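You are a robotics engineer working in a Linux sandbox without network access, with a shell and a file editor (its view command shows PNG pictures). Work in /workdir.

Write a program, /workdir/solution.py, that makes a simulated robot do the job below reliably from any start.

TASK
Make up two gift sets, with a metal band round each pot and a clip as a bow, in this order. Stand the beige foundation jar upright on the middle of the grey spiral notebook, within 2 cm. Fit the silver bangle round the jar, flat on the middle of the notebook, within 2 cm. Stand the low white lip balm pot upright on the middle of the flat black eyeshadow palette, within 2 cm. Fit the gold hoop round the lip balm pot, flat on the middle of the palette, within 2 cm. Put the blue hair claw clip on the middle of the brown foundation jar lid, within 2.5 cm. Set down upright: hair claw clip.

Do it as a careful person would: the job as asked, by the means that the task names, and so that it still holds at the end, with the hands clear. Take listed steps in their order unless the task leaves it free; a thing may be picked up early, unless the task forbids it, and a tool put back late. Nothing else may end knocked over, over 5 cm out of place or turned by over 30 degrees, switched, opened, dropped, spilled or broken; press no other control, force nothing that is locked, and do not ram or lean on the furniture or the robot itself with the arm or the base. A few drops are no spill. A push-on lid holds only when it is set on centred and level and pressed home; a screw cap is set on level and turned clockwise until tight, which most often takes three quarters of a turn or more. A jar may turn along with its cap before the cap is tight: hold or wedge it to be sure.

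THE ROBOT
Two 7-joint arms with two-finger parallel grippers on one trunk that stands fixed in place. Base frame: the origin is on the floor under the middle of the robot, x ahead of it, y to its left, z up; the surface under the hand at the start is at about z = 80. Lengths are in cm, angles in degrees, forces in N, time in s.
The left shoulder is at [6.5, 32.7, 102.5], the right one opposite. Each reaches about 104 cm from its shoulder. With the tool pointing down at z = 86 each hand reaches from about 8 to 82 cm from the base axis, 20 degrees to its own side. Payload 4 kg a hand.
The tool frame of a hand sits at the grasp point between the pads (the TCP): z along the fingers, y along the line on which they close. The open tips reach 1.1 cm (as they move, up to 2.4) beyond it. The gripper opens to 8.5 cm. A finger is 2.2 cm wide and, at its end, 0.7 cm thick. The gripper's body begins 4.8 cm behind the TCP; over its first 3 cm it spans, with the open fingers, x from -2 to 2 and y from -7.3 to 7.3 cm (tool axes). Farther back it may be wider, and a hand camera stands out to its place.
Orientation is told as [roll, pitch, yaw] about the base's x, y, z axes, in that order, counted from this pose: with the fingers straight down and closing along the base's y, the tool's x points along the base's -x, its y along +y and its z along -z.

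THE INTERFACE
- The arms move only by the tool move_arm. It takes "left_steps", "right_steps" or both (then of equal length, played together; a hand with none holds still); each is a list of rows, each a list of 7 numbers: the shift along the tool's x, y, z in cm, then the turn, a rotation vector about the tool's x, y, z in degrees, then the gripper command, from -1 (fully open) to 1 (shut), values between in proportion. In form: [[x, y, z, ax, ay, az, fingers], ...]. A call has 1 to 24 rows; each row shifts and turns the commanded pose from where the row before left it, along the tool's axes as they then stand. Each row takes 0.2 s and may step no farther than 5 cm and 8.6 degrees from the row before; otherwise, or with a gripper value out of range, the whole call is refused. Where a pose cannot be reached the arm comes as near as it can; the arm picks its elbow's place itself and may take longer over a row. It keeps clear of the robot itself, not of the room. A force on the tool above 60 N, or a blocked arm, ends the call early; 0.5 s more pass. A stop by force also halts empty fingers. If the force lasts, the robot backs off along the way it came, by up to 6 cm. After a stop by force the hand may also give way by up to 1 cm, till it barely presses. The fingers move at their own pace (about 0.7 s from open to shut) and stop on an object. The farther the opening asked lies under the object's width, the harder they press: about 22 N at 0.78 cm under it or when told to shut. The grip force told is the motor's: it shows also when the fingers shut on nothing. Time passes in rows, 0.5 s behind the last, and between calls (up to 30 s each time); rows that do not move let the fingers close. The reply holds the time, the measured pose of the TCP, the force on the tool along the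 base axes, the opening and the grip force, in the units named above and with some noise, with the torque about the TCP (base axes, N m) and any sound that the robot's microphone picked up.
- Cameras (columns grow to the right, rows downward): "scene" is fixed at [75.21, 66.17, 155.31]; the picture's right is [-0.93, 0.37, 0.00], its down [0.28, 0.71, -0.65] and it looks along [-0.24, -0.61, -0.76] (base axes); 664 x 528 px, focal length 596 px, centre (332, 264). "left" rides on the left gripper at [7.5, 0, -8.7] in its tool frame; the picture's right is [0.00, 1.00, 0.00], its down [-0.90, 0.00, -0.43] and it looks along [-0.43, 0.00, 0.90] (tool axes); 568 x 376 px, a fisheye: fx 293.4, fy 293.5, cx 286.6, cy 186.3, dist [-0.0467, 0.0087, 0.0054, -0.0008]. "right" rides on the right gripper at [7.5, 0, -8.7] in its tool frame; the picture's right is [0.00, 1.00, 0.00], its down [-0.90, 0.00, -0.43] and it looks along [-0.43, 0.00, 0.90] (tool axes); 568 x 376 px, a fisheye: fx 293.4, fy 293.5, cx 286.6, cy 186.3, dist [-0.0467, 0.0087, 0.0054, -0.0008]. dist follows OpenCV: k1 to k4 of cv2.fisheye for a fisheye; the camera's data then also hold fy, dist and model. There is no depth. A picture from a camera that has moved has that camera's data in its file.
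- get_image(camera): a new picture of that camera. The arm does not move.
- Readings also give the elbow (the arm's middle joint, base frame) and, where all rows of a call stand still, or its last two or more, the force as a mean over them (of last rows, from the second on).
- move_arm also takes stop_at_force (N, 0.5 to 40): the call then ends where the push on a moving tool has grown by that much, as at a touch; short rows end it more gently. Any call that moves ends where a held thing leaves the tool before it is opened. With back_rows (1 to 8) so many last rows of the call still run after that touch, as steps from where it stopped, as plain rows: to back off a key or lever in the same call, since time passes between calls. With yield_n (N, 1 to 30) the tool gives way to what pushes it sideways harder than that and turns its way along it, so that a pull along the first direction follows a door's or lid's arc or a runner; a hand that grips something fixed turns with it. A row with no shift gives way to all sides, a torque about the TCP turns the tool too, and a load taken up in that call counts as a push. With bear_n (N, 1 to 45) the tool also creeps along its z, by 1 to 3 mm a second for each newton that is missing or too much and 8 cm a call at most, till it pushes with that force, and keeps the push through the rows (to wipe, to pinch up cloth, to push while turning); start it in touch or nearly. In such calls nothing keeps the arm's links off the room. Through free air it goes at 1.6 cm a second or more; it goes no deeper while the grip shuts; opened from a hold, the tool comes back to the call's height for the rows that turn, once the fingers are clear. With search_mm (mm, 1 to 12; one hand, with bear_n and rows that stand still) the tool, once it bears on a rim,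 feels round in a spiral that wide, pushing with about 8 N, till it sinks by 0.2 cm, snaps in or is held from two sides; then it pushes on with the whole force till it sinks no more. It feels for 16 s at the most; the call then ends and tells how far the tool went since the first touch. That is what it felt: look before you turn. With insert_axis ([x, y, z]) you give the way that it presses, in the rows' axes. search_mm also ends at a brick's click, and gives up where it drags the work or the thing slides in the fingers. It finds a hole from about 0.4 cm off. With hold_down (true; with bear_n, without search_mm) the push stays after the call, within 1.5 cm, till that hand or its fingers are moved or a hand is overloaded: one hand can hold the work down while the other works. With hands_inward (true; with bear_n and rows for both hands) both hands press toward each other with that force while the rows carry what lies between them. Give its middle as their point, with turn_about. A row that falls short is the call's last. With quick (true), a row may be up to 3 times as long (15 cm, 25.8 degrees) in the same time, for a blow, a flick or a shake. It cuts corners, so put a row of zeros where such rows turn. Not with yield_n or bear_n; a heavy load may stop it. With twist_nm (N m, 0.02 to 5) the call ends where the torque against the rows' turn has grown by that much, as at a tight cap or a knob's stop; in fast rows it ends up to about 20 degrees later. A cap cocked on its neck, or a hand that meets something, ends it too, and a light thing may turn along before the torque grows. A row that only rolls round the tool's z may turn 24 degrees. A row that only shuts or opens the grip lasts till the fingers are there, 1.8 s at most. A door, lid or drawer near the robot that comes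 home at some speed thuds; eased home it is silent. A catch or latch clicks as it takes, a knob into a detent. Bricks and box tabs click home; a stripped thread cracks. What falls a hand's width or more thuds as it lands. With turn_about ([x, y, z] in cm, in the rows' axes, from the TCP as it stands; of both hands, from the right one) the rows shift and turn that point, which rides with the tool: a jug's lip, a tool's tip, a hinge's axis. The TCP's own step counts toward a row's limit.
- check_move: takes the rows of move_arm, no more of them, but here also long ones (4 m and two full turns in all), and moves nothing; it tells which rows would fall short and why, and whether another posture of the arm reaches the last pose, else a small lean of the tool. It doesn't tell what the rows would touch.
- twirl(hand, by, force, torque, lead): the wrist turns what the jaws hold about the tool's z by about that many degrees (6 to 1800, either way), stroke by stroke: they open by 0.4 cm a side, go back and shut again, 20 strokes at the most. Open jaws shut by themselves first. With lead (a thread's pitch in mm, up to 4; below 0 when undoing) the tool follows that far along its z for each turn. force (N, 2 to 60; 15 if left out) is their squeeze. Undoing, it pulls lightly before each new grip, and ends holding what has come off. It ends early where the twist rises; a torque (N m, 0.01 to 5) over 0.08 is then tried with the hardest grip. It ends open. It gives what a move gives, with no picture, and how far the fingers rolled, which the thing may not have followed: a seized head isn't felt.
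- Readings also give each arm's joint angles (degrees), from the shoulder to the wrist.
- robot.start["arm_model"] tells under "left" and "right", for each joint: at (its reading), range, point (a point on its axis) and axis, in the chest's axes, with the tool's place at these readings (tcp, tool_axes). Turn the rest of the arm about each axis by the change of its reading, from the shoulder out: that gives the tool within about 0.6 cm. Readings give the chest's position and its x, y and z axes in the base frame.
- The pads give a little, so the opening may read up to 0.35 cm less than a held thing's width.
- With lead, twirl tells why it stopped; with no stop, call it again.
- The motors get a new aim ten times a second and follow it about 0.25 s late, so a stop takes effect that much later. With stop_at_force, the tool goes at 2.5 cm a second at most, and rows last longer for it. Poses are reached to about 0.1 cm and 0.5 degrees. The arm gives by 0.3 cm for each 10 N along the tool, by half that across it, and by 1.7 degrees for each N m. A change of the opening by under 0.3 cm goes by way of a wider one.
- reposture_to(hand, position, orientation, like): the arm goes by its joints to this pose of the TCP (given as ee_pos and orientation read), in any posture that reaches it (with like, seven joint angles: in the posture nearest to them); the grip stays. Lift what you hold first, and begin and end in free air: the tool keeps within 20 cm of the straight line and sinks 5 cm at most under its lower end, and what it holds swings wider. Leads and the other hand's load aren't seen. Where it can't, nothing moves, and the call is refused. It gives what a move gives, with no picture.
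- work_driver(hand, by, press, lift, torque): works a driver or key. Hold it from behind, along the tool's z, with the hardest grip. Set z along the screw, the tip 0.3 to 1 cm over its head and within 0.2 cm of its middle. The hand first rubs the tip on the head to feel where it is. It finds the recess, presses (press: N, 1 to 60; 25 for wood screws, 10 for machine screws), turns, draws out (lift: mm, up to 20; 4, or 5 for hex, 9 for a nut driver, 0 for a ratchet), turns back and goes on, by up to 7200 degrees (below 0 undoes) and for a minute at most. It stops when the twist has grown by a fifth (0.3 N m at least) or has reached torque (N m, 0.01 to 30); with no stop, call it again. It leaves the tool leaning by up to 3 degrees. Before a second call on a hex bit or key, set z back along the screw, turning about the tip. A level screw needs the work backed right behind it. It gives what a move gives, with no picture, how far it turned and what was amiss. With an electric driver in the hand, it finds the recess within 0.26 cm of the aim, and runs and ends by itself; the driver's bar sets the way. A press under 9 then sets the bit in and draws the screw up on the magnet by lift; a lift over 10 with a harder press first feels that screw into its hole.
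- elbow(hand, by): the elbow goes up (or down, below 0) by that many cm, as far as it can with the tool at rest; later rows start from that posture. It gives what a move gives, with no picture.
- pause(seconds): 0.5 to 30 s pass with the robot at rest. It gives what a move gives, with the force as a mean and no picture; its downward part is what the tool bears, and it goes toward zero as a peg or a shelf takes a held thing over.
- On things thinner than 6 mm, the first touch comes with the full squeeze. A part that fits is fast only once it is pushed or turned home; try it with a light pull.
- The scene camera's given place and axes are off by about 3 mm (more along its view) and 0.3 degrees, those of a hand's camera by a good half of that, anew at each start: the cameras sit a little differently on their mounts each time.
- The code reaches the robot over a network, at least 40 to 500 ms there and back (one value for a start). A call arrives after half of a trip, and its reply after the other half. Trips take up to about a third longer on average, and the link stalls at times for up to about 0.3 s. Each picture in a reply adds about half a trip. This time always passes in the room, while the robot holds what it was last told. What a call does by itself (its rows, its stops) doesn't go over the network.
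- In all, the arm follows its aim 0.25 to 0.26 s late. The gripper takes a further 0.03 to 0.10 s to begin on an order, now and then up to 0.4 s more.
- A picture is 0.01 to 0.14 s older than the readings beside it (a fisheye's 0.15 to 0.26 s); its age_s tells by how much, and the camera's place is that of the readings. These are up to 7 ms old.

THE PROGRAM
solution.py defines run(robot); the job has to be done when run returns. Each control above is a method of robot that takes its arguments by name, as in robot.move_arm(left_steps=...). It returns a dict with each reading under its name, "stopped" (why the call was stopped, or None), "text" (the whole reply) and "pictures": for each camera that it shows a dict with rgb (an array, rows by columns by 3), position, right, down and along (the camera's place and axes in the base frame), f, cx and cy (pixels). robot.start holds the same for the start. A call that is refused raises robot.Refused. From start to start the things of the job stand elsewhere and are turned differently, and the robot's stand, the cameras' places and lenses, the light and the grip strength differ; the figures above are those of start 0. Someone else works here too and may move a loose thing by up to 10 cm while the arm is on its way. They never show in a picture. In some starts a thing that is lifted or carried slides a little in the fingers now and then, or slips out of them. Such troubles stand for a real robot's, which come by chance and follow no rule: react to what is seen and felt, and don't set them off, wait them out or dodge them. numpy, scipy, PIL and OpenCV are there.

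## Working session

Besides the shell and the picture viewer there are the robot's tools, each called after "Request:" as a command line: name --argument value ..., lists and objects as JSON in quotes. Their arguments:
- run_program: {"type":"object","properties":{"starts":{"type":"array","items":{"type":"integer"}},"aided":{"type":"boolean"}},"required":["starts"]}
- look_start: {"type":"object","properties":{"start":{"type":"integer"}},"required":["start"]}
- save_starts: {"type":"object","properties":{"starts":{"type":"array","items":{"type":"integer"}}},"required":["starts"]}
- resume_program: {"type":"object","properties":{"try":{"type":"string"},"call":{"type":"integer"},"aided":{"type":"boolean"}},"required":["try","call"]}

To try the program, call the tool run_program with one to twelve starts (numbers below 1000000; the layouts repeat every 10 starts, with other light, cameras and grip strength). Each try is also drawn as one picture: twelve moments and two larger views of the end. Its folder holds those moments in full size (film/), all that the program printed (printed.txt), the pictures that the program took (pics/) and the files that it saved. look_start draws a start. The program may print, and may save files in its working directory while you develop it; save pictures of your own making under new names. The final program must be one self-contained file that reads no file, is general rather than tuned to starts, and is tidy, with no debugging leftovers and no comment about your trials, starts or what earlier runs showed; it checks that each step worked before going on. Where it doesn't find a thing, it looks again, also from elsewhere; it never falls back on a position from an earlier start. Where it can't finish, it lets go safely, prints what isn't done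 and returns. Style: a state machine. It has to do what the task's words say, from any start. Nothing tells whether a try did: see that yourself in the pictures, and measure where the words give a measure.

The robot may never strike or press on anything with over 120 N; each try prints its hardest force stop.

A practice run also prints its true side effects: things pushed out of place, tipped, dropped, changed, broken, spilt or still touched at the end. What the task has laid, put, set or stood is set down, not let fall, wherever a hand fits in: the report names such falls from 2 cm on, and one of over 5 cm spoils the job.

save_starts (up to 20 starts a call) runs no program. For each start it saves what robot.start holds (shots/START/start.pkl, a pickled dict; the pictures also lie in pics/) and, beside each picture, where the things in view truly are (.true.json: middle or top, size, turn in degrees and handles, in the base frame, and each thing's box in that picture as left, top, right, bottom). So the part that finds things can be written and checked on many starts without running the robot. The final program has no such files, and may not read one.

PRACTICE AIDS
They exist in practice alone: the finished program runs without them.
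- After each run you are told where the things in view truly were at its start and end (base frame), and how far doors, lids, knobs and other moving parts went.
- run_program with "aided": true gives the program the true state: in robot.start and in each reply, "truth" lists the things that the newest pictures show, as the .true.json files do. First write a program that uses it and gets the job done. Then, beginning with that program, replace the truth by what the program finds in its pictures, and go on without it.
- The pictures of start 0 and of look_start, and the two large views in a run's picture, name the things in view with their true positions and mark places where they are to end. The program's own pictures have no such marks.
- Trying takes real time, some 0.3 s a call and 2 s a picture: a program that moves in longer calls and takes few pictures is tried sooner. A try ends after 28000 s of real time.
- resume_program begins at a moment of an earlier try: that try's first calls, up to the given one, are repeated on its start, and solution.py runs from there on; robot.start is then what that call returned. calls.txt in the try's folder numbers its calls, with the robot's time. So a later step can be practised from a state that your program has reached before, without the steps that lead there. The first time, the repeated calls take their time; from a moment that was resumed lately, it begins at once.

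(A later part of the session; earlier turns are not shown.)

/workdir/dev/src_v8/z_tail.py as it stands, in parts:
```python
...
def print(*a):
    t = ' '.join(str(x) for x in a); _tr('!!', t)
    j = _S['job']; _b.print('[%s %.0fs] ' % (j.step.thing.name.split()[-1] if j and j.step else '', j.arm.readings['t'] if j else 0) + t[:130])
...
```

Request:
run_program --starts '[140,141,142,143,144,145,146,147,148,149]' --aided false

```text
start 140: the program ran to its end; ended at 283 s after 162 calls; force stops 0; side effects: none; picture: runs/029_start140/film.png
truly, at the start (base frame, cm): foundation jar middle [73.5, 33.9, 82.8], turned -120.0 degrees; spiral notebook middle [48.5, -1.7, 80.7], turned -135.0 degrees; bangle middle [63.3, 7.4, 80.2], turned -65.0 degrees; lip balm pot middle [71.6, 29.3, 81.1], turned -125.0 degrees; eyeshadow palette middle [54.9, 15.9, 80.4], turned 67.0 degrees; hoop earring middle [72.7, 2.1, 80.2], turned -64.0 degrees; hair claw clip middle [66.5, 16.6, 81.6], turned -125.0 degrees; foundation jar lid middle [73.5, 33.9, 84.7], turned -120.0 degrees; notebook cover middle [49.2, -1.8, 81.0], turned to -0.0 degrees (shut 0.0, open 180.0); eyeshadow palette lid middle [55.0, 15.9, 81.3], turned to -0.0 degrees (shut 0.0, open 120.0); perfume bottle cap middle [67.2, 24.4, 85.9], turned -120.0 degrees; hair cream tube middle [75.7, 24.4, 96.7], turned -117.0 degrees; perfume bottle middle [67.2, 24.4, 83.1], turned -120.0 degrees; hair claw jaw middle [67.6, 15.9, 81.4], turned to -0.0 degrees (shut 0.0, open 50.0); lip balm pot lid middle [71.6, 29.3, 82.1], turned -125.0 degrees; hair claw clip middle [68.9, 20.1, 81.2], turned -147.0 degrees
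truly, at the end (base frame, cm): foundation jar middle [49.2, -2.1, 83.9], turned -169.0 degrees; spiral notebook middle [48.5, -1.7, 80.7], turned -135.0 degrees; bangle middle [49.3, -2.2, 81.3], turned -64.0 degrees; lip balm pot middle [55.0, 15.9, 82.6], turned -124.0 degrees; eyeshadow palette middle [54.9, 15.9, 80.4], turned 67.0 degrees; hoop earring middle [55.0, 15.7, 81.7], turned -61.0 degrees; hair claw clip middle [49.5, -1.4, 88.7], turned 166.0 degrees; foundation jar lid middle [49.2, -2.1, 85.8], turned -169.0 degrees; lip balm pot lid middle [55.0, 15.9, 83.6], turned -124.0 degrees; eyeshadow palette lid middle [55.0, 15.9, 81.3], turned to -0.0 degrees (shut 0.0, open 120.0); perfume bottle cap middle [67.2, 24.4, 85.9], turned -120.0 degrees; perfume bottle middle [67.2, 24.4, 83.1], turned -120.0 degrees; hair cream tube middle [75.7, 24.4, 96.7], turned -117.0 degrees; hair claw jaw middle [49.1, -2.6, 88.5], turned to -0.0 degrees (shut 0.0, open 50.0); hair claw clip middle [68.9, 20.1, 81.2], turned -147.0 degrees; hair claw jaw middle [69.4, 19.2, 80.9], turned to -0.0 degrees (shut 0.0, open 50.0)
truly, parts that move: notebook cover turns from 0 (shut) to 180 (open) degrees: -0 at the start, -0 to -0 on the way, -0 at the end; eyeshadow palette lid turns from 0 (shut) to 120 (open) degrees: -0 at the start, -0 to -0 on the way, -0 at the end; hair claw jaw turns from 0 (shut) to 50 (open) degrees: -0 at the start, -0 to -0 on the way, -0 at the end; hair claw jaw turns from 0 (shut) to 50 (open) degrees: -0 at the start, -0 to -0 on the way, -0 at the end; hair claw jaw turns from 0 (shut) to 50 (open) degrees: -0 at the start, -0 to -0 on the way, -0 at the end; hair claw jaw turns from 0 (shut) to 50 (open) degrees: -0 at the start,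 -0 to -0 on the way, -0 at the end; hair claw jaw turns from 0 (shut) to 50 (open) degrees: -0 at the start, -0 to -0 on the way, -0 at the end; trinket box lid turns from 0 (shut) to 110 (open) degrees: 21.8 at the start, 21.8 to 21.8 on the way, 21.8 at the end
Both gift sets are made up.

start 141: the program ran to its end; ended at 304 s after 162 calls; force stops 0; side effects: none; picture: runs/029_start141/film.png
truly, at the start (base frame, cm): foundation jar middle [77.0, 37.4, 82.8], turned -120.0 degrees; spiral notebook middle [54.4, 1.8, 80.7], turned -139.0 degrees; bangle middle [82.3, 0.7, 80.2], turned 25.0 degrees; lip balm pot middle [75.1, 32.8, 81.1], turned -125.0 degrees; eyeshadow palette middle [59.0, 21.6, 80.4], turned -135.0 degrees; hoop earring middle [74.8, 9.9, 80.2], turned -29.0 degrees; hair claw clip middle [70.1, 20.2, 81.6], turned -125.0 degrees; foundation jar lid middle [77.0, 37.4, 84.7], turned -120.0 degrees; notebook cover middle [55.1, 1.6, 81.0], turned to -0.0 degrees (shut 0.0, open 180.0); eyeshadow palette lid middle [59.0, 21.6, 81.3], turned to -0.0 degrees (shut 0.0, open 120.0); perfume bottle cap middle [70.7, 28.0, 85.9], turned -120.0 degrees; perfume bottle middle [70.7, 28.0, 83.1], turned -120.0 degrees; hair cream tube middle [79.2, 27.9, 96.7], turned -117.0 degrees; lip balm pot lid middle [75.1, 32.8, 82.1], turned -125.0 degrees; hair claw clip middle [72.4, 23.6, 81.2], turned -147.0 degrees; hair claw jaw middle [71.1, 19.4, 81.4], turned to -0.0 degrees (shut 0.0, open 50.0)
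truly, at the end (base frame, cm): foundation jar middle [55.4, 1.3, 83.9], turned -168.0 degrees; spiral notebook middle [54.4, 1.8, 80.7], turned -139.0 degrees; bangle middle [55.3, 1.4, 81.3], turned 3.0 degrees; lip balm pot middle [58.8, 21.4, 82.6], turned -128.0 degrees; eyeshadow palette middle [59.0, 21.6, 80.4], turned -135.0 degrees; hoop earring middle [58.6, 21.4, 81.7], turned -32.0 degrees; hair claw clip middle [55.5, 1.7, 88.7], turned 178.0 degrees; foundation jar lid middle [55.4, 1.3, 85.8], turned -168.0 degrees; lip balm pot lid middle [58.8, 21.4, 83.6], turned -128.0 degrees; eyeshadow palette lid middle [59.0, 21.6, 81.3], turned to -0.0 degrees (shut 0.0, open 120.0); perfume bottle cap middle [70.7, 28.0, 85.9], turned -120.0 degrees; hair claw jaw middle [55.4, 0.4, 88.5], turned to -0.0 degrees (shut 0.0, open 50.0); perfume bottle middle [70.7, 28.0, 83.1], turned -120.0 degrees; hair cream tube middle [79.2, 27.9, 96.7], turned -117.0 degrees; hair claw clip middle [72.4, 23.6, 81.2], turned -147.0 degrees; notebook cover middle [55.1, 1.6, 81.0], turned to -0.0 degrees (shut 0.0, open 180.0)
truly, parts that move: notebook cover turns from 0 (shut) to 180 (open) degrees: -0 at the start, -0 to -0 on the way, -0 at the end; eyeshadow palette lid turns from 0 (shut) to 120 (open) degrees: -0 at the start, -0 to -0 on the way, -0 at the end; hair claw jaw turns from 0 (shut) to 50 (open) degrees: -0 at the start, -0 to -0 on the way, -0 at the end; hair claw jaw turns from 0 (shut) to 50 (open) degrees: -0 at the start, -0 to -0 on the way, -0 at the end; hair claw jaw turns from 0 (shut) to 50 (open) degrees: -0 at the start, -0 to -0 on the way, -0 at the end; hair claw jaw turns from 0 (shut) to 50 (open) degrees: -0 at the start, -0 to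 -0 on the way, -0 at the end; hair claw jaw turns from 0 (shut) to 50 (open) degrees: -0 at the start, -0 to -0 on the way, -0 at the end; trinket box lid turns from 0 (shut) to 110 (open) degrees: 21.8 at the start, 21.8 to 21.8 on the way, 21.8 at the end
Both gift sets are made up.

start 142: the program ran to its end; ended at 408 s after 191 calls; force stops 0; side effects: none; picture: runs/029_start142/film.png
truly, at the start (base frame, cm): foundation jar middle [77.0, 30.3, 82.8], turned -120.0 degrees; spiral notebook middle [52.0, -5.2, 80.7], turned -135.0 degrees; bangle middle [71.0, 3.4, 80.2], turned 124.0 degrees; lip balm pot middle [75.1, 25.7, 81.1], turned -125.0 degrees; eyeshadow palette middle [57.6, 9.8, 80.4], turned -46.0 degrees; hoop earring middle [80.5, -0.9, 80.2], turned 22.0 degrees; hair claw clip middle [70.1, 13.1, 81.6], turned -125.0 degrees; foundation jar lid middle [77.0, 30.3, 84.7], turned -120.0 degrees; notebook cover middle [52.7, -5.3, 81.0], turned to -0.0 degrees (shut 0.0, open 180.0); perfume bottle cap middle [70.7, 20.9, 85.9], turned -120.0 degrees; eyeshadow palette lid middle [57.6, 9.8, 81.3], turned to -0.0 degrees (shut 0.0, open 120.0); perfume bottle middle [70.7, 20.9, 83.1], turned -120.0 degrees; hair cream tube middle [79.2, 20.8, 96.7], turned -117.0 degrees; lip balm pot lid middle [75.1, 25.7, 82.1], turned -125.0 degrees; hair claw clip middle [72.4, 16.5, 81.2], turned -147.0 degrees; hair claw jaw middle [71.1, 12.3, 81.4], turned to -0.0 degrees (shut 0.0, open 50.0)
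truly, at the end (base frame, cm): foundation jar middle [52.5, -5.4, 83.9], turned -104.0 degrees; spiral notebook middle [52.0, -5.2, 80.7], turned -135.0 degrees; bangle middle [52.6, -5.7, 81.3], turned 122.0 degrees; lip balm pot middle [57.7, 9.7, 82.6], turned -125.0 degrees; eyeshadow palette middle [57.6, 9.8, 80.4], turned -46.0 degrees; hoop earring middle [57.5, 9.6, 81.7], turned 54.0 degrees; hair claw clip middle [52.4, -4.6, 88.7], turned 166.0 degrees; foundation jar lid middle [52.5, -5.4, 85.8], turned -104.0 degrees; lip balm pot lid middle [57.7, 9.7, 83.6], turned -125.0 degrees; eyeshadow palette lid middle [57.6, 9.8, 81.3], turned to -0.0 degrees (shut 0.0, open 120.0); perfume bottle cap middle [70.7, 20.9, 85.9], turned -120.0 degrees; hair claw jaw middle [52.0, -5.9, 88.5], turned to -0.0 degrees (shut 0.0, open 50.0); perfume bottle middle [70.7, 20.9, 83.1], turned -120.0 degrees; hair cream tube middle [79.2, 20.8, 96.7], turned -117.0 degrees; hair claw clip middle [72.4, 16.5, 81.2], turned -147.0 degrees; notebook cover middle [52.7, -5.3, 81.0], turned to -0.0 degrees (shut 0.0, open 180.0)
truly, parts that move: notebook cover turns from 0 (shut) to 180 (open) degrees: -0 at the start, -0 to -0 on the way, -0 at the end; eyeshadow palette lid turns from 0 (shut) to 120 (open) degrees: -0 at the start, -0 to -0 on the way, -0 at the end; hair claw jaw turns from 0 (shut) to 50 (open) degrees: -0 at the start, -0 to -0 on the way, -0 at the end; hair claw jaw turns from 0 (shut) to 50 (open) degrees: -0 at the start, -0 to -0 on the way, -0 at the end; hair claw jaw turns from 0 (shut) to 50 (open) degrees: -0 at the start, -0 to -0 on the way, -0 at the end; hair claw jaw turns from 0 (shut) to 50 (open) degrees: -0 at the start, -0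 to -0 on the way, -0 at the end; trinket box lid turns from 0 (shut) to 110 (open) degrees: 21.8 at the start, 21.8 to 21.8 on the way, 21.8 at the end; hair cream tube flip lid turns from 0 (shut) to 150 (open) degrees: -0 at the start, -0 to -0 on the way, -0 at the end
Setback in APPROACH: the bangle is no longer where it was
Both gift sets are made up.

start 143: the program ran to its end; ended at 335 s after 163 calls; force stops 0; side effects: none; picture: runs/029_start143/film.png
truly, at the start (base frame, cm): foundation jar middle [73.5, 33.9, 82.8], turned -120.0 degrees; spiral notebook middle [54.3, -7.5, 80.7], turned 48.0 degrees; bangle middle [60.5, 8.9, 80.2], turned 22.0 degrees; lip balm pot middle [71.6, 29.3, 81.1], turned -125.0 degrees; eyeshadow palette middle [55.5, 18.0, 80.4], turned -135.0 degrees; hoop earring middle [74.5, -0.4, 80.2], turned 15.0 degrees; hair claw clip middle [66.5, 16.6, 81.6], turned -125.0 degrees; foundation jar lid middle [73.5, 33.9, 84.7], turned -120.0 degrees; notebook cover middle [53.6, -7.4, 81.0], turned to -0.0 degrees (shut 0.0, open 180.0); eyeshadow palette lid middle [55.5, 18.1, 81.3], turned to -0.0 degrees (shut 0.0, open 120.0); perfume bottle cap middle [67.2, 24.4, 85.9], turned -120.0 degrees; perfume bottle middle [67.2, 24.4, 83.1], turned -120.0 degrees; hair cream tube middle [75.7, 24.4, 96.7], turned -117.0 degrees; lip balm pot lid middle [71.6, 29.3, 82.1], turned -125.0 degrees; hair claw clip middle [68.9, 20.1, 81.2], turned -147.0 degrees; hair claw jaw middle [67.6, 15.9, 81.4], turned to -0.0 degrees (shut 0.0, open 50.0)
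truly, at the end (base frame, cm): foundation jar middle [53.8, -7.4, 83.9], turned -166.0 degrees; spiral notebook middle [54.3, -7.5, 80.7], turned 48.0 degrees; bangle middle [53.9, -7.4, 81.3], turned 20.0 degrees; lip balm pot middle [55.7, 17.9, 82.6], turned -126.0 degrees; eyeshadow palette middle [55.5, 18.0, 80.4], turned -135.0 degrees; hoop earring middle [55.5, 17.9, 81.7], turned -8.0 degrees; hair claw clip middle [54.0, -6.8, 88.7], turned 165.0 degrees; foundation jar lid middle [53.8, -7.4, 85.8], turned -166.0 degrees; lip balm pot lid middle [55.7, 17.9, 83.6], turned -126.0 degrees; eyeshadow palette lid middle [55.5, 18.1, 81.3], turned to -0.0 degrees (shut 0.0, open 120.0); perfume bottle cap middle [67.2, 24.4, 85.9], turned -120.0 degrees; perfume bottle middle [67.2, 24.4, 83.1], turned -120.0 degrees; hair cream tube middle [75.7, 24.4, 96.7], turned -117.0 degrees; hair claw jaw middle [53.6, -8.0, 88.5], turned to -0.0 degrees (shut 0.0, open 50.0); hair claw clip middle [68.9, 20.1, 81.2], turned -147.0 degrees; hair claw jaw middle [69.4, 19.2, 80.9], turned to -0.0 degrees (shut 0.0, open 50.0)
truly, parts that move: notebook cover turns from 0 (shut) to 180 (open) degrees: -0 at the start, -0 to -0 on the way, -0 at the end; eyeshadow palette lid turns from 0 (shut) to 120 (open) degrees: -0 at the start, -0 to -0 on the way, -0 at the end; hair claw jaw turns from 0 (shut) to 50 (open) degrees: -0 at the start, -0 to -0 on the way, -0 at the end; hair claw jaw turns from 0 (shut) to 50 (open) degrees: -0 at the start, -0 to -0 on the way, -0 at the end; hair claw jaw turns from 0 (shut) to 50 (open) degrees: -0 at the start, -0 to -0 on the way, -0 at the end; hair claw jaw turns from 0 (shut) to 50 (open) degrees: -0 at the start, -0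 to -0 on the way, -0 at the end; hair claw jaw turns from 0 (shut) to 50 (open) degrees: -0 at the start, -0 to -0 on the way, -0 at the end; trinket box lid turns from 0 (shut) to 110 (open) degrees: 21.8 at the start, 21.8 to 21.8 on the way, 21.8 at the end
Both gift sets are made up.

start 144: the program ran to its end; ended at 314 s after 162 calls; force stops 0; side effects: none; picture: runs/029_start144/film.png
truly, at the start (base frame, cm): foundation jar middle [77.0, 30.3, 82.8], turned -120.0 degrees; spiral notebook middle [61.4, -14.3, 80.7], turned 132.0 degrees; bangle middle [65.8, 5.0, 80.2], turned -135.0 degrees; lip balm pot middle [75.1, 25.7, 81.1], turned -125.0 degrees; eyeshadow palette middle [61.1, 13.4, 80.4], turned -139.0 degrees; hoop earring middle [78.7, -1.8, 80.2], turned -32.0 degrees; hair claw clip middle [70.1, 13.1, 81.6], turned -125.0 degrees; foundation jar lid middle [77.0, 30.3, 84.7], turned -120.0 degrees; notebook cover middle [61.2, -15.0, 81.0], turned to -0.0 degrees (shut 0.0, open 180.0); eyeshadow palette lid middle [61.1, 13.5, 81.3], turned to -0.0 degrees (shut 0.0, open 120.0); perfume bottle cap middle [70.7, 20.9, 85.9], turned -120.0 degrees; perfume bottle middle [70.7, 20.9, 83.1], turned -120.0 degrees; hair cream tube middle [79.2, 20.8, 96.7], turned -117.0 degrees
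truly, at the end (base frame, cm): foundation jar middle [60.9, -15.5, 83.9], turned -121.0 degrees; spiral notebook middle [61.4, -14.3, 80.7], turned 132.0 degrees; bangle middle [60.6, -15.4, 81.3], turned -133.0 degrees; lip balm pot middle [60.8, 13.7, 82.6], turned -126.0 degrees; eyeshadow palette middle [61.1, 13.5, 80.4], turned -139.0 degrees; hoop earring middle [60.5, 13.8, 81.7], turned -5.0 degrees; hair claw clip middle [60.8, -14.7, 88.7], turned 159.0 degrees; foundation jar lid middle [60.9, -15.5, 85.8], turned -121.0 degrees; lip balm pot lid middle [60.8, 13.7, 83.6], turned -126.0 degrees; eyeshadow palette lid middle [61.1, 13.5, 81.3], turned to -0.0 degrees (shut 0.0, open 120.0); perfume bottle cap middle [70.7, 20.9, 85.9], turned -120.0 degrees; perfume bottle middle [70.7, 20.9, 83.1], turned -120.0 degrees; hair claw jaw middle [60.3, -15.9, 88.5], turned to -0.0 degrees (shut 0.0, open 50.0); hair cream tube middle [79.2, 20.8, 96.7], turned -117.0 degrees; hair claw clip middle [72.4, 16.5, 81.2], turned -147.0 degrees; hair claw jaw middle [73.0, 15.6, 80.9], turned to -0.0 degrees (shut 0.0, open 50.0)
truly, parts that move: notebook cover turns from 0 (shut) to 180 (open) degrees: -0 at the start, -0 to -0 on the way, -0 at the end; eyeshadow palette lid turns from 0 (shut) to 120 (open) degrees: -0 at the start, -0 to -0 on the way, -0 at the end; hair claw jaw turns from 0 (shut) to 50 (open) degrees: -0 at the start, -0 to -0 on the way, -0 at the end; hair claw jaw turns from 0 (shut) to 50 (open) degrees: -0 at the start, -0 to -0 on the way, -0 at the end; hair claw jaw turns from 0 (shut) to 50 (open) degrees: -0 at the start, -0 to -0 on the way, -0 at the end; hair claw jaw turns from 0 (shut) to 50 (open) degrees: -0 at the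 start, -0 to -0 on the way, -0 at the end; hair claw jaw turns from 0 (shut) to 50 (open) degrees: -0 at the start, -0 to -0 on the way, -0 at the end; trinket box lid turns from 0 (shut) to 110 (open) degrees: 21.8 at the start, 21.8 to 21.8 on the way, 21.8 at the end
Both gift sets are made up.

start 145: the program ran to its end; ended at 372 s after 185 calls; force stops 0; side effects: none; picture: runs/029_start145/film.png
truly, at the start (base frame, cm): foundation jar middle [73.5, 33.9, 82.8], turned -120.0 degrees; spiral notebook middle [48.5, -1.7, 80.7], turned -135.0 degrees; bangle middle [60.6, 7.4, 80.2], turned 61.0 degrees; lip balm pot middle [71.6, 29.3, 81.1], turned -125.0 degrees; eyeshadow palette middle [55.5, 18.0, 80.4], turned -135.0 degrees; hoop earring middle [74.6, -4.9, 80.2], turned -166.0 degrees; hair claw clip middle [66.6, 16.6, 81.6], turned -125.0 degrees; foundation jar lid middle [73.5, 33.9, 84.7], turned -120.0 degrees; notebook cover middle [49.2, -1.8, 81.0], turned to -0.0 degrees (shut 0.0, open 180.0); eyeshadow palette lid middle [55.5, 18.0, 81.3], turned to -0.0 degrees (shut 0.0, open 120.0); perfume bottle cap middle [67.2, 24.4, 85.9], turned -120.0 degrees; perfume bottle middle [67.2, 24.4, 83.1], turned -120.0 degrees; hair cream tube middle [75.7, 24.4, 96.7], turned -117.0 degrees; lip balm pot lid middle [71.6, 29.3, 82.1], turned -125.0 degrees; hair claw clip middle [68.9, 20.0, 81.2], turned -147.0 degrees; hair claw jaw middle [67.6, 15.8, 81.4], turned to -0.0 degrees (shut 0.0, open 50.0)
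truly, at the end (base frame, cm): foundation jar middle [49.2, -1.8, 83.9], turned -169.0 degrees; spiral notebook middle [48.5, -1.7, 80.7], turned -135.0 degrees; bangle middle [49.2, -1.8, 81.3], turned 61.0 degrees; lip balm pot middle [55.6, 18.1, 82.6], turned -126.0 degrees; eyeshadow palette middle [55.5, 18.0, 80.4], turned -135.0 degrees; hoop earring middle [55.7, 18.1, 81.7], turned 176.0 degrees; hair claw clip middle [49.2, -1.1, 88.7], turned 167.0 degrees; foundation jar lid middle [49.2, -1.8, 85.8], turned -169.0 degrees; lip balm pot lid middle [55.6, 18.1, 83.6], turned -126.0 degrees; eyeshadow palette lid middle [55.5, 18.0, 81.3], turned to -0.0 degrees (shut 0.0, open 120.0); perfume bottle cap middle [67.2, 24.4, 85.9], turned -120.0 degrees; perfume bottle middle [67.2, 24.4, 83.1], turned -120.0 degrees; hair cream tube middle [75.7, 24.4, 96.7], turned -117.0 degrees; hair claw jaw middle [48.8, -2.3, 88.5], turned to -0.0 degrees (shut 0.0, open 50.0); hair claw clip middle [68.9, 20.0, 81.2], turned -147.0 degrees; hair claw jaw middle [69.4, 19.1, 80.9], turned to -0.0 degrees (shut 0.0, open 50.0)
truly, parts that move: notebook cover turns from 0 (shut) to 180 (open) degrees: -0 at the start, -0 to -0 on the way, -0 at the end; eyeshadow palette lid turns from 0 (shut) to 120 (open) degrees: -0 at the start, -0 to -0 on the way, -0 at the end; hair claw jaw turns from 0 (shut) to 50 (open) degrees: -0 at the start, -0 to -0 on the way, -0 at the end; hair claw jaw turns from 0 (shut) to 50 (open) degrees: -0 at the start, -0 to -0 on the way, -0 at the end; hair claw jaw turns from 0 (shut) to 50 (open) degrees: -0 at the start, -0 to -0 on the way, -0 at the end; hair claw jaw turns from 0 (shut) to 50 (open) degrees: -0 at the start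, -0 to -0 on the way, -0 at the end; hair claw jaw turns from 0 (shut) to 50 (open) degrees: -0 at the start, -0 to -0 on the way, -0 at the end; trinket box lid turns from 0 (shut) to 110 (open) degrees: 21.8 at the start, 21.8 to 21.8 on the way, 21.8 at the end
Setback in CARRY: stopped in row 16 (left hand): the held thing left the tool; the commanded pose is now the measured one
Both gift sets are made up.

start 146: the program ran to its end; ended at 349 s after 188 calls; force stops 0; side effects: none; picture: runs/029_start146/film.png
truly, at the start (base frame, cm): foundation jar middle [69.9, 37.4, 82.8], turned -120.0 degrees; spiral notebook middle [54.1, -8.6, 80.7], turned 50.0 degrees; bangle middle [64.3, 10.0, 80.2], turned -8.0 degrees; lip balm pot middle [68.0, 32.8, 81.1], turned -125.0 degrees; eyeshadow palette middle [51.8, 18.7, 80.4], turned -49.0 degrees; hoop earring middle [74.5, 0.6, 80.2], turned 141.0 degrees; hair claw clip middle [63.0, 20.1, 81.6], turned -125.0 degrees; foundation jar lid middle [69.9, 37.4, 84.7], turned -120.0 degrees; notebook cover middle [53.3, -8.5, 81.0], turned to -0.0 degrees (shut 0.0, open 180.0); perfume bottle cap middle [63.6, 28.0, 85.9], turned -120.0 degrees; hair cream tube middle [72.1, 27.9, 96.7], turned -117.0 degrees; eyeshadow palette lid middle [51.7, 18.7, 81.3], turned to -0.0 degrees (shut 0.0, open 120.0); perfume bottle middle [63.6, 28.0, 83.1], turned -120.0 degrees; hair claw jaw middle [64.0, 19.4, 81.4], turned to -0.0 degrees (shut 0.0, open 50.0); lipstick cap middle [70.3, 22.5, 85.0], turned -115.0 degrees; lip balm pot lid middle [68.0, 32.8, 82.1], turned -125.0 degrees
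truly, at the end (base frame, cm): foundation jar middle [53.1, -8.2, 83.9], turned -166.0 degrees; spiral notebook middle [54.1, -8.6, 80.7], turned 50.0 degrees; bangle middle [53.1, -8.2, 81.3], turned -7.0 degrees; lip balm pot middle [51.5, 18.8, 82.6], turned -128.0 degrees; eyeshadow palette middle [51.8, 18.7, 80.4], turned -49.0 degrees; hoop earring middle [51.3, 18.9, 81.7], turned 139.0 degrees; hair claw clip middle [53.1, -7.5, 88.7], turned 158.0 degrees; foundation jar lid middle [53.1, -8.2, 85.8], turned -166.0 degrees; lip balm pot lid middle [51.5, 18.8, 83.6], turned -128.0 degrees; eyeshadow palette lid middle [51.7, 18.7, 81.3], turned to -0.0 degrees (shut 0.0, open 120.0); perfume bottle cap middle [63.6, 28.0, 85.9], turned -120.0 degrees; hair cream tube middle [72.1, 27.9, 96.7], turned -117.0 degrees; perfume bottle middle [63.6, 28.0, 83.1], turned -120.0 degrees; hair claw clip middle [65.4, 23.6, 81.2], turned -147.0 degrees; hair claw jaw middle [52.6, -8.7, 88.5], turned to -0.0 degrees (shut 0.0, open 50.0); hair claw jaw middle [65.9, 22.7, 80.9], turned to -0.0 degrees (shut 0.0, open 50.0)
truly, parts that move: notebook cover turns from 0 (shut) to 180 (open) degrees: -0 at the start, -0 to -0 on the way, -0 at the end; eyeshadow palette lid turns from 0 (shut) to 120 (open) degrees: -0 at the start, -0 to -0 on the way, -0 at the end; hair claw jaw turns from 0 (shut) to 50 (open) degrees: -0 at the start, -0 to -0 on the way, -0 at the end; hair claw jaw turns from 0 (shut) to 50 (open) degrees: -0 at the start, -0 to -0 on the way, -0 at the end; hair claw jaw turns from 0 (shut) to 50 (open) degrees: -0 at the start, -0 to -0 on the way, -0 at the end; hair claw jaw turns from 0 (shut) to 50 (open) degrees: -0 at the start, -0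 to -0 on the way, -0 at the end; hair claw jaw turns from 0 (shut) to 50 (open) degrees: -0 at the start, -0 to -0 on the way, -0 at the end; trinket box lid turns from 0 (shut) to 110 (open) degrees: 21.8 at the start, 21.8 to 21.8 on the way, 21.8 at the end
Setback in CARRY: stopped in row 15 (left hand): the held thing left the tool; the commanded pose is now the measured one
Both gift sets are made up.

start 147: the program ran to its end; ended at 302 s after 160 calls; force stops 0; side effects: none; picture: runs/029_start147/film.png
truly, at the start (base frame, cm): foundation jar middle [77.0, 37.4, 82.8], turned -120.0 degrees; spiral notebook middle [52.0, 1.9, 80.7], turned -135.0 degrees; bangle middle [76.9, -2.6, 80.2], turned 167.0 degrees; lip balm pot middle [75.1, 32.8, 81.1], turned -125.0 degrees; eyeshadow palette middle [59.3, 19.8, 80.4], turned 35.0 degrees; hoop earring middle [66.5, 12.5, 80.2], turned 96.0 degrees; hair claw clip middle [70.1, 20.1, 81.6], turned -125.0 degrees; foundation jar lid middle [77.0, 37.4, 84.7], turned -120.0 degrees; notebook cover middle [52.7, 1.7, 81.0], turned to -0.0 degrees (shut 0.0, open 180.0); eyeshadow palette lid middle [59.3, 19.8, 81.3], turned to -0.0 degrees (shut 0.0, open 120.0); perfume bottle cap middle [70.7, 28.0, 85.9], turned -120.0 degrees; perfume bottle middle [70.7, 28.0, 83.1], turned -120.0 degrees; hair cream tube middle [79.2, 27.9, 96.7], turned -117.0 degrees; hair claw jaw middle [71.1, 19.4, 81.4], turned to -0.0 degrees (shut 0.0, open 50.0); hair claw clip middle [72.4, 23.6, 81.2], turned -147.0 degrees; lip balm pot lid middle [75.1, 32.8, 82.1], turned -125.0 degrees
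truly, at the end (base frame, cm): foundation jar middle [52.8, 1.7, 83.9], turned -169.0 degrees; spiral notebook middle [52.0, 1.9, 80.7], turned -135.0 degrees; bangle middle [53.1, 1.6, 81.3], turned 157.0 degrees; lip balm pot middle [59.3, 19.7, 82.6], turned -123.0 degrees; eyeshadow palette middle [59.3, 19.8, 80.4], turned 35.0 degrees; hoop earring middle [59.2, 19.5, 81.7], turned 97.0 degrees; hair claw clip middle [52.7, 2.5, 88.7], turned 172.0 degrees; foundation jar lid middle [52.8, 1.7, 85.8], turned -169.0 degrees; lip balm pot lid middle [59.3, 19.7, 83.6], turned -123.0 degrees; eyeshadow palette lid middle [59.3, 19.8, 81.3], turned to -0.0 degrees (shut 0.0, open 120.0); perfume bottle cap middle [70.7, 28.0, 85.9], turned -120.0 degrees; hair claw jaw middle [52.5, 1.2, 88.5], turned to -0.0 degrees (shut 0.0, open 50.0); perfume bottle middle [70.7, 28.0, 83.1], turned -120.0 degrees; hair cream tube middle [79.2, 27.9, 96.7], turned -117.0 degrees; notebook cover middle [52.7, 1.7, 81.0], turned to -0.0 degrees (shut 0.0, open 180.0); hair claw clip middle [72.4, 23.6, 81.2], turned -147.0 degrees
truly, parts that move: notebook cover turns from 0 (shut) to 180 (open) degrees: -0 at the start, -0 to -0 on the way, -0 at the end; eyeshadow palette lid turns from 0 (shut) to 120 (open) degrees: -0 at the start, -0 to -0 on the way, -0 at the end; hair claw jaw turns from 0 (shut) to 50 (open) degrees: -0 at the start, -0 to -0 on the way, -0 at the end; hair claw jaw turns from 0 (shut) to 50 (open) degrees: -0 at the start, -0 to -0 on the way, -0 at the end; hair claw jaw turns from 0 (shut) to 50 (open) degrees: -0 at the start, -0 to -0 on the way, -0 at the end; hair claw jaw turns from 0 (shut) to 50 (open) degrees: -0 at the start, -0 to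 -0 on the way, -0 at the end; hair claw jaw turns from 0 (shut) to 50 (open) degrees: -0 at the start, -0 to -0 on the way, -0 at the end; trinket box lid turns from 0 (shut) to 110 (open) degrees: 21.8 at the start, 21.8 to 21.8 on the way, 21.8 at the end
Both gift sets are made up.

start 148: the program ran to its end; ended at 312 s after 167 calls; force stops 0; side effects: none; picture: runs/029_start148/film.png
truly, at the start (base frame, cm): foundation jar middle [73.5, 33.9, 82.8], turned -120.0 degrees; spiral notebook middle [48.5, -1.7, 80.7], turned -135.0 degrees; bangle middle [69.7, -7.1, 80.2], turned -26.0 degrees; lip balm pot middle [71.6, 29.3, 81.1], turned -125.0 degrees; eyeshadow palette middle [55.5, 18.0, 80.4], turned -135.0 degrees; hoop earring middle [77.3, -0.8, 80.2], turned -175.0 degrees; hair claw clip middle [66.5, 16.6, 81.6], turned -125.0 degrees; foundation jar lid middle [73.5, 33.9, 84.7], turned -120.0 degrees; notebook cover middle [49.2, -1.8, 81.0], turned to -0.0 degrees (shut 0.0, open 180.0); perfume bottle cap middle [67.2, 24.4, 85.9], turned -120.0 degrees; eyeshadow palette lid middle [55.5, 18.1, 81.3], turned to -0.0 degrees (shut 0.0, open 120.0); perfume bottle middle [67.2, 24.4, 83.1], turned -120.0 degrees; hair cream tube middle [75.7, 24.4, 96.7], turned -117.0 degrees; lip balm pot lid middle [71.6, 29.3, 82.1], turned -125.0 degrees; hair claw clip middle [68.9, 20.1, 81.2], turned -147.0 degrees; hair claw jaw middle [69.4, 19.2, 80.9], turned to -0.0 degrees (shut 0.0, open 50.0)
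truly, at the end (base frame, cm): foundation jar middle [49.7, -2.1, 83.9], turned -105.0 degrees; spiral notebook middle [48.5, -1.7, 80.7], turned -135.0 degrees; bangle middle [49.7, -2.1, 81.3], turned -17.0 degrees; lip balm pot middle [55.4, 18.0, 82.6], turned -126.0 degrees; eyeshadow palette middle [55.5, 18.0, 80.4], turned -135.0 degrees; hoop earring middle [55.3, 18.1, 81.7], turned -141.0 degrees; hair claw clip middle [49.9, -1.6, 88.7], turned 172.0 degrees; foundation jar lid middle [49.7, -2.1, 85.8], turned -105.0 degrees; lip balm pot lid middle [55.4, 18.0, 83.6], turned -126.0 degrees; eyeshadow palette lid middle [55.5, 18.1, 81.3], turned to -0.0 degrees (shut 0.0, open 120.0); perfume bottle cap middle [67.2, 24.4, 85.9], turned -120.0 degrees; perfume bottle middle [67.2, 24.4, 83.1], turned -120.0 degrees; hair cream tube middle [75.7, 24.4, 96.7], turned -117.0 degrees; hair claw jaw middle [49.7, -2.8, 88.5], turned to -0.0 degrees (shut 0.0, open 50.0); hair claw clip middle [68.9, 20.1, 81.2], turned -147.0 degrees; hair claw jaw middle [69.4, 19.2, 80.9], turned to -0.0 degrees (shut 0.0, open 50.0)
truly, parts that move: notebook cover turns from 0 (shut) to 180 (open) degrees: -0 at the start, -0 to -0 on the way, -0 at the end; eyeshadow palette lid turns from 0 (shut) to 120 (open) degrees: -0 at the start, -0 to -0 on the way, -0 at the end; hair claw jaw turns from 0 (shut) to 50 (open) degrees: -0 at the start, -0 to -0 on the way, -0 at the end; hair claw jaw turns from 0 (shut) to 50 (open) degrees: -0 at the start, -0 to -0 on the way, -0 at the end; hair claw jaw turns from 0 (shut) to 50 (open) degrees: -0 at the start, -0 to -0 on the way, -0 at the end; hair claw jaw turns from 0 (shut) to 50 (open) degrees: -0 at the start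, -0 to -0 on the way, -0 at the end; hair claw jaw turns from 0 (shut) to 50 (open) degrees: -0 at the start, -0 to -0 on the way, -0 at the end; trinket box lid turns from 0 (shut) to 110 (open) degrees: 21.8 at the start, 21.8 to 21.8 on the way, 21.8 at the end
Both gift sets are made up.

start 149: the program ran to its end; ended at 289 s after 163 calls; force stops 0; side effects: none; picture: runs/029_start149/film.png
truly, at the start (base frame, cm): foundation jar middle [73.5, 33.9, 82.8], turned -120.0 degrees; spiral notebook middle [56.8, -9.9, 80.7], turned 131.0 degrees; bangle middle [66.7, 5.4, 80.2], turned 53.0 degrees; lip balm pot middle [71.6, 29.3, 81.1], turned -125.0 degrees; eyeshadow palette middle [55.5, 18.0, 80.4], turned -135.0 degrees; hoop earring middle [75.6, -2.6, 80.2], turned 5.0 degrees; hair claw clip middle [66.6, 16.6, 81.6], turned -125.0 degrees; foundation jar lid middle [73.5, 33.9, 84.7], turned -120.0 degrees; notebook cover middle [56.6, -10.6, 81.0], turned to -0.0 degrees (shut 0.0, open 180.0); eyeshadow palette lid middle [55.5, 18.0, 81.3], turned to -0.0 degrees (shut 0.0, open 120.0)
truly, at the end (base frame, cm): foundation jar middle [57.0, -10.8, 83.9], turned -161.0 degrees; spiral notebook middle [56.8, -9.9, 80.7], turned 131.0 degrees; bangle middle [57.1, -10.7, 81.3], turned 55.0 degrees; lip balm pot middle [55.7, 17.9, 82.6], turned -126.0 degrees; eyeshadow palette middle [55.5, 18.0, 80.4], turned -135.0 degrees; hoop earring middle [55.6, 18.1, 81.7], turned -12.0 degrees; hair claw clip middle [57.2, -10.1, 88.7], turned 165.0 degrees; foundation jar lid middle [57.0, -10.8, 85.8], turned -161.0 degrees; lip balm pot lid middle [55.7, 17.9, 83.6], turned -126.0 degrees; eyeshadow palette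 lid middle [55.5, 18.0, 81.3], turned to -0.0 degrees (shut 0.0, open 120.0); perfume bottle cap middle [67.2, 24.4, 85.9], turned -120.0 degrees; perfume bottle middle [67.2, 24.4, 83.1], turned -120.0 degrees; hair cream tube middle [75.7, 24.4, 96.7], turned -117.0 degrees; hair claw jaw middle [56.8, -11.4, 88.5], turned to -0.0 degrees (shut 0.0, open 50.0); hair claw clip middle [68.9, 20.0, 81.2], turned -147.0 degrees; hair claw jaw middle [69.4, 19.1, 80.9], turned to -0.0 degrees (shut 0.0, open 50.0)
truly, parts that move: notebook cover turns from 0 (shut) to 180 (open) degrees: -0 at the start, -0 to -0 on the way, -0 at the end; eyeshadow palette lid turns from 0 (shut) to 120 (open) degrees: -0 at the start, -0 to -0 on the way, -0 at the end; hair claw jaw turns from 0 (shut) to 50 (open) degrees: -0 at the start, -0 to -0 on the way, -0 at the end; hair claw jaw turns from 0 (shut) to 50 (open) degrees: -0 at the start, -0 to -0 on the way, -0 at the end; hair claw jaw turns from 0 (shut) to 50 (open) degrees: -0 at the start, -0 to -0 on the way, -0 at the end; hair claw jaw turns from 0 (shut) to 50 (open) degrees: -0 at the start, -0 to -0 on the way, -0 at the end; hair claw jaw turns from 0 (shut) to 50 (open) degrees: -0 at the start, -0 to -0 on the way, -0 at the end; trinket box lid turns from 0 (shut) to 110 (open) degrees: 21.8 at the start, 21.8 to 21.8 on the way, 21.8 at the end
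Both gift sets are made up.
```

```bash
cd /workdir; ls runs/029_start145 runs/029_start145/film; for s in 145 146; do echo == $s; cat runs/029_start$s/printed.txt; grep -n -i -B4 -A2 "left the tool" runs/029_start$s/calls.txt | cut -c1-220; done; sed -n 1,5p runs/029_start145/calls.txt | cut -c1-250
python3 - <<'EOF'
import numpy as np
E={140:((48.5,-1.7),(49.2,-1.8),(49.2,-2.1),(49.3,-2.2),(54.9,15.9),(55.0,15.9),(55.0,15.7),(49.5,-1.4)),
141:((54.4,1.8),(55.1,1.6),(55.4,1.3),(55.3,1.4),(59.0,21.6),(58.8,21.4),(58.6,21.4),(55.5,1.7)),
142:((52.0,-5.2),(52.7,-5.3),(52.5,-5.4),(52.6,-5.7),(57.6,9.8),(57.7,9.7),(57.5,9.6),(52.4,-4.6)),
143:((54.3,-7.5),(53.6,-7.4),(53.8,-7.4),(53.9,-7.4),(55.5,18.0),(55.7,17.9),(55.5,17.9),(54.0,-6.8)),
144:((61.4,-14.3),(61.2,-15.0),(60.9,-15.5),(60.6,-15.4),(61.1,13.5),(60.8,13.7),(60.5,13.8),(60.8,-14.7)),
145:((48.5,-1.7),(49.2,-1.8),(49.2,-1.8),(49.2,-1.8),(55.5,18.0),(55.6,18.1),(55.7,18.1),(49.2,-1.1)),
146:((54.1,-8.6),(53.3,-8.5),(53.1,-8.2),(53.1,-8.2),(51.8,18.7),(51.5,18.8),(51.3,18.9),(53.1,-7.5)),
147:((52.0,1.9),(52.7,1.7),(52.8,1.7),(53.1,1.6),(59.3,19.8),(59.3,19.7),(59.2,19.5),(52.7,2.5)),
148:((48.5,-1.7),(49.2,-1.8),(49.7,-2.1),(49.7,-2.1),(55.5,18.0),(55.4,18.0),(55.3,18.1),(49.9,-1.6)),
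149:((56.8,-9.9),(56.6,-10.6),(57.0,-10.8),(57.1,-10.7),(55.5,18.0),(55.7,17.9),(55.6,18.1),(57.2,-10.1))}
d=lambda a,b:np.hypot(a[0]-b[0],a[1]-b[1])
for s,(nb,cv,j,b,pa,p,h,c) in E.items():
    print(s,'jar-cover %.1f (whole notebook %.1f) bangle %.1f (%.1f) pot %.1f hoop %.1f clip %.1f'%(d(j,cv),d(j,nb),d(b,cv),d(b,nb),d(p,pa),d(h,pa),d(c,j)))
EOF
```

```text
runs/029_start145:
calls.txt
film
film.png
pics
printed.txt
solution.py

runs/029_start145/film:
00_0s.png
01_22s.png
02_49s.png
03_81s.png
04_101s.png
05_124s.png
06_151s.png
07_185s.png
08_220s.png
09_262s.png
10_321s.png
11_372s.png
== 145
Setback in CARRY: stopped in row 16 (left hand): the held thing left the tool; the commanded pose is now the measured one
Both gift sets are made up.
== 146
Setback in CARRY: stopped in row 15 (left hand): the held thing left the tool; the commanded pose is now the measured one
Both gift sets are made up.
1 2.1 s move_arm
2 9.9 s reposture_to
3 11.2 s pause
4 11.5 s get_image
5 15.1 s move_arm
140 jar-cover 0.3 (whole notebook 0.8) bangle 0.4 (0.9) pot 0.1 hoop 0.2 clip 0.8
141 jar-cover 0.4 (whole notebook 1.1) bangle 0.3 (1.0) pot 0.3 hoop 0.4 clip 0.4
142 jar-cover 0.2 (whole notebook 0.5) bangle 0.4 (0.8) pot 0.1 hoop 0.2 clip 0.8
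143 jar-cover 0.2 (whole notebook 0.5) bangle 0.3 (0.4) pot 0.2 hoop 0.1 clip 0.6
144 jar-cover 0.6 (whole notebook 1.3) bangle 0.7 (1.4) pot 0.4 hoop 0.7 clip 0.8
145 jar-cover 0.0 (whole notebook 0.7) bangle 0.0 (0.7) pot 0.1 hoop 0.2 clip 0.7
146 jar-cover 0.4 (whole notebook 1.1) bangle 0.4 (1.1) pot 0.3 hoop 0.5 clip 0.7
147 jar-cover 0.1 (whole notebook 0.8) bangle 0.4 (1.1) pot 0.1 hoop 0.3 clip 0.8
148 jar-cover 0.6 (whole notebook 1.3) bangle 0.6 (1.3) pot 0.1 hoop 0.2 clip 0.5
149 jar-cover 0.4 (whole notebook 0.9) bangle 0.5 (0.9) pot 0.2 hoop 0.1 clip 0.7
```

View /workdir/runs/029_start145/film.png

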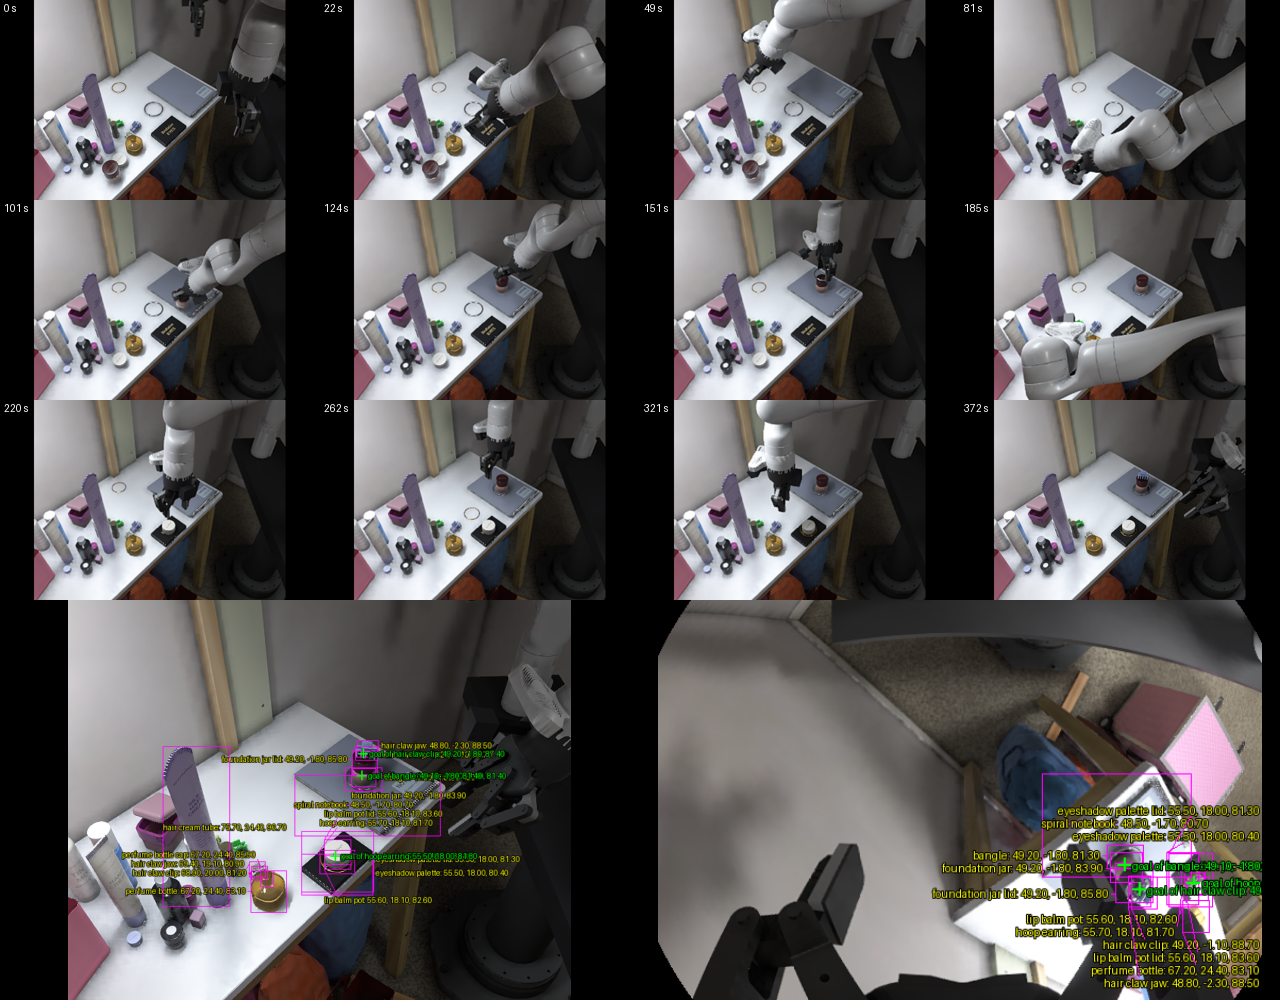

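```bash
cd /workdir; python3 - <<'EOF'
from PIL import Image, ImageDraw
import glob
ims=[]
for s in range(140,150):
    f=sorted(glob.glob('runs/029_start%d/film/*.png'%s))[-1]
    im=Image.open(f).convert('RGB'); w,h=im.size
    c=im.crop((int(w*.40),int(h*.22),int(w*.78),int(h*.80))).resize((378,460),Image.LANCZOS)
    ImageDraw.Draw(c).text((5,5),str(s),fill=(255,255,0)); ims.append(c)
M=Image.new('RGB',(378*5,920))
for i,c in enumerate(ims): M.paste(c,(378*(i%5),460*(i//5)))
M.save('v/ends029.png')
EOF
```

```text
(no output)
```

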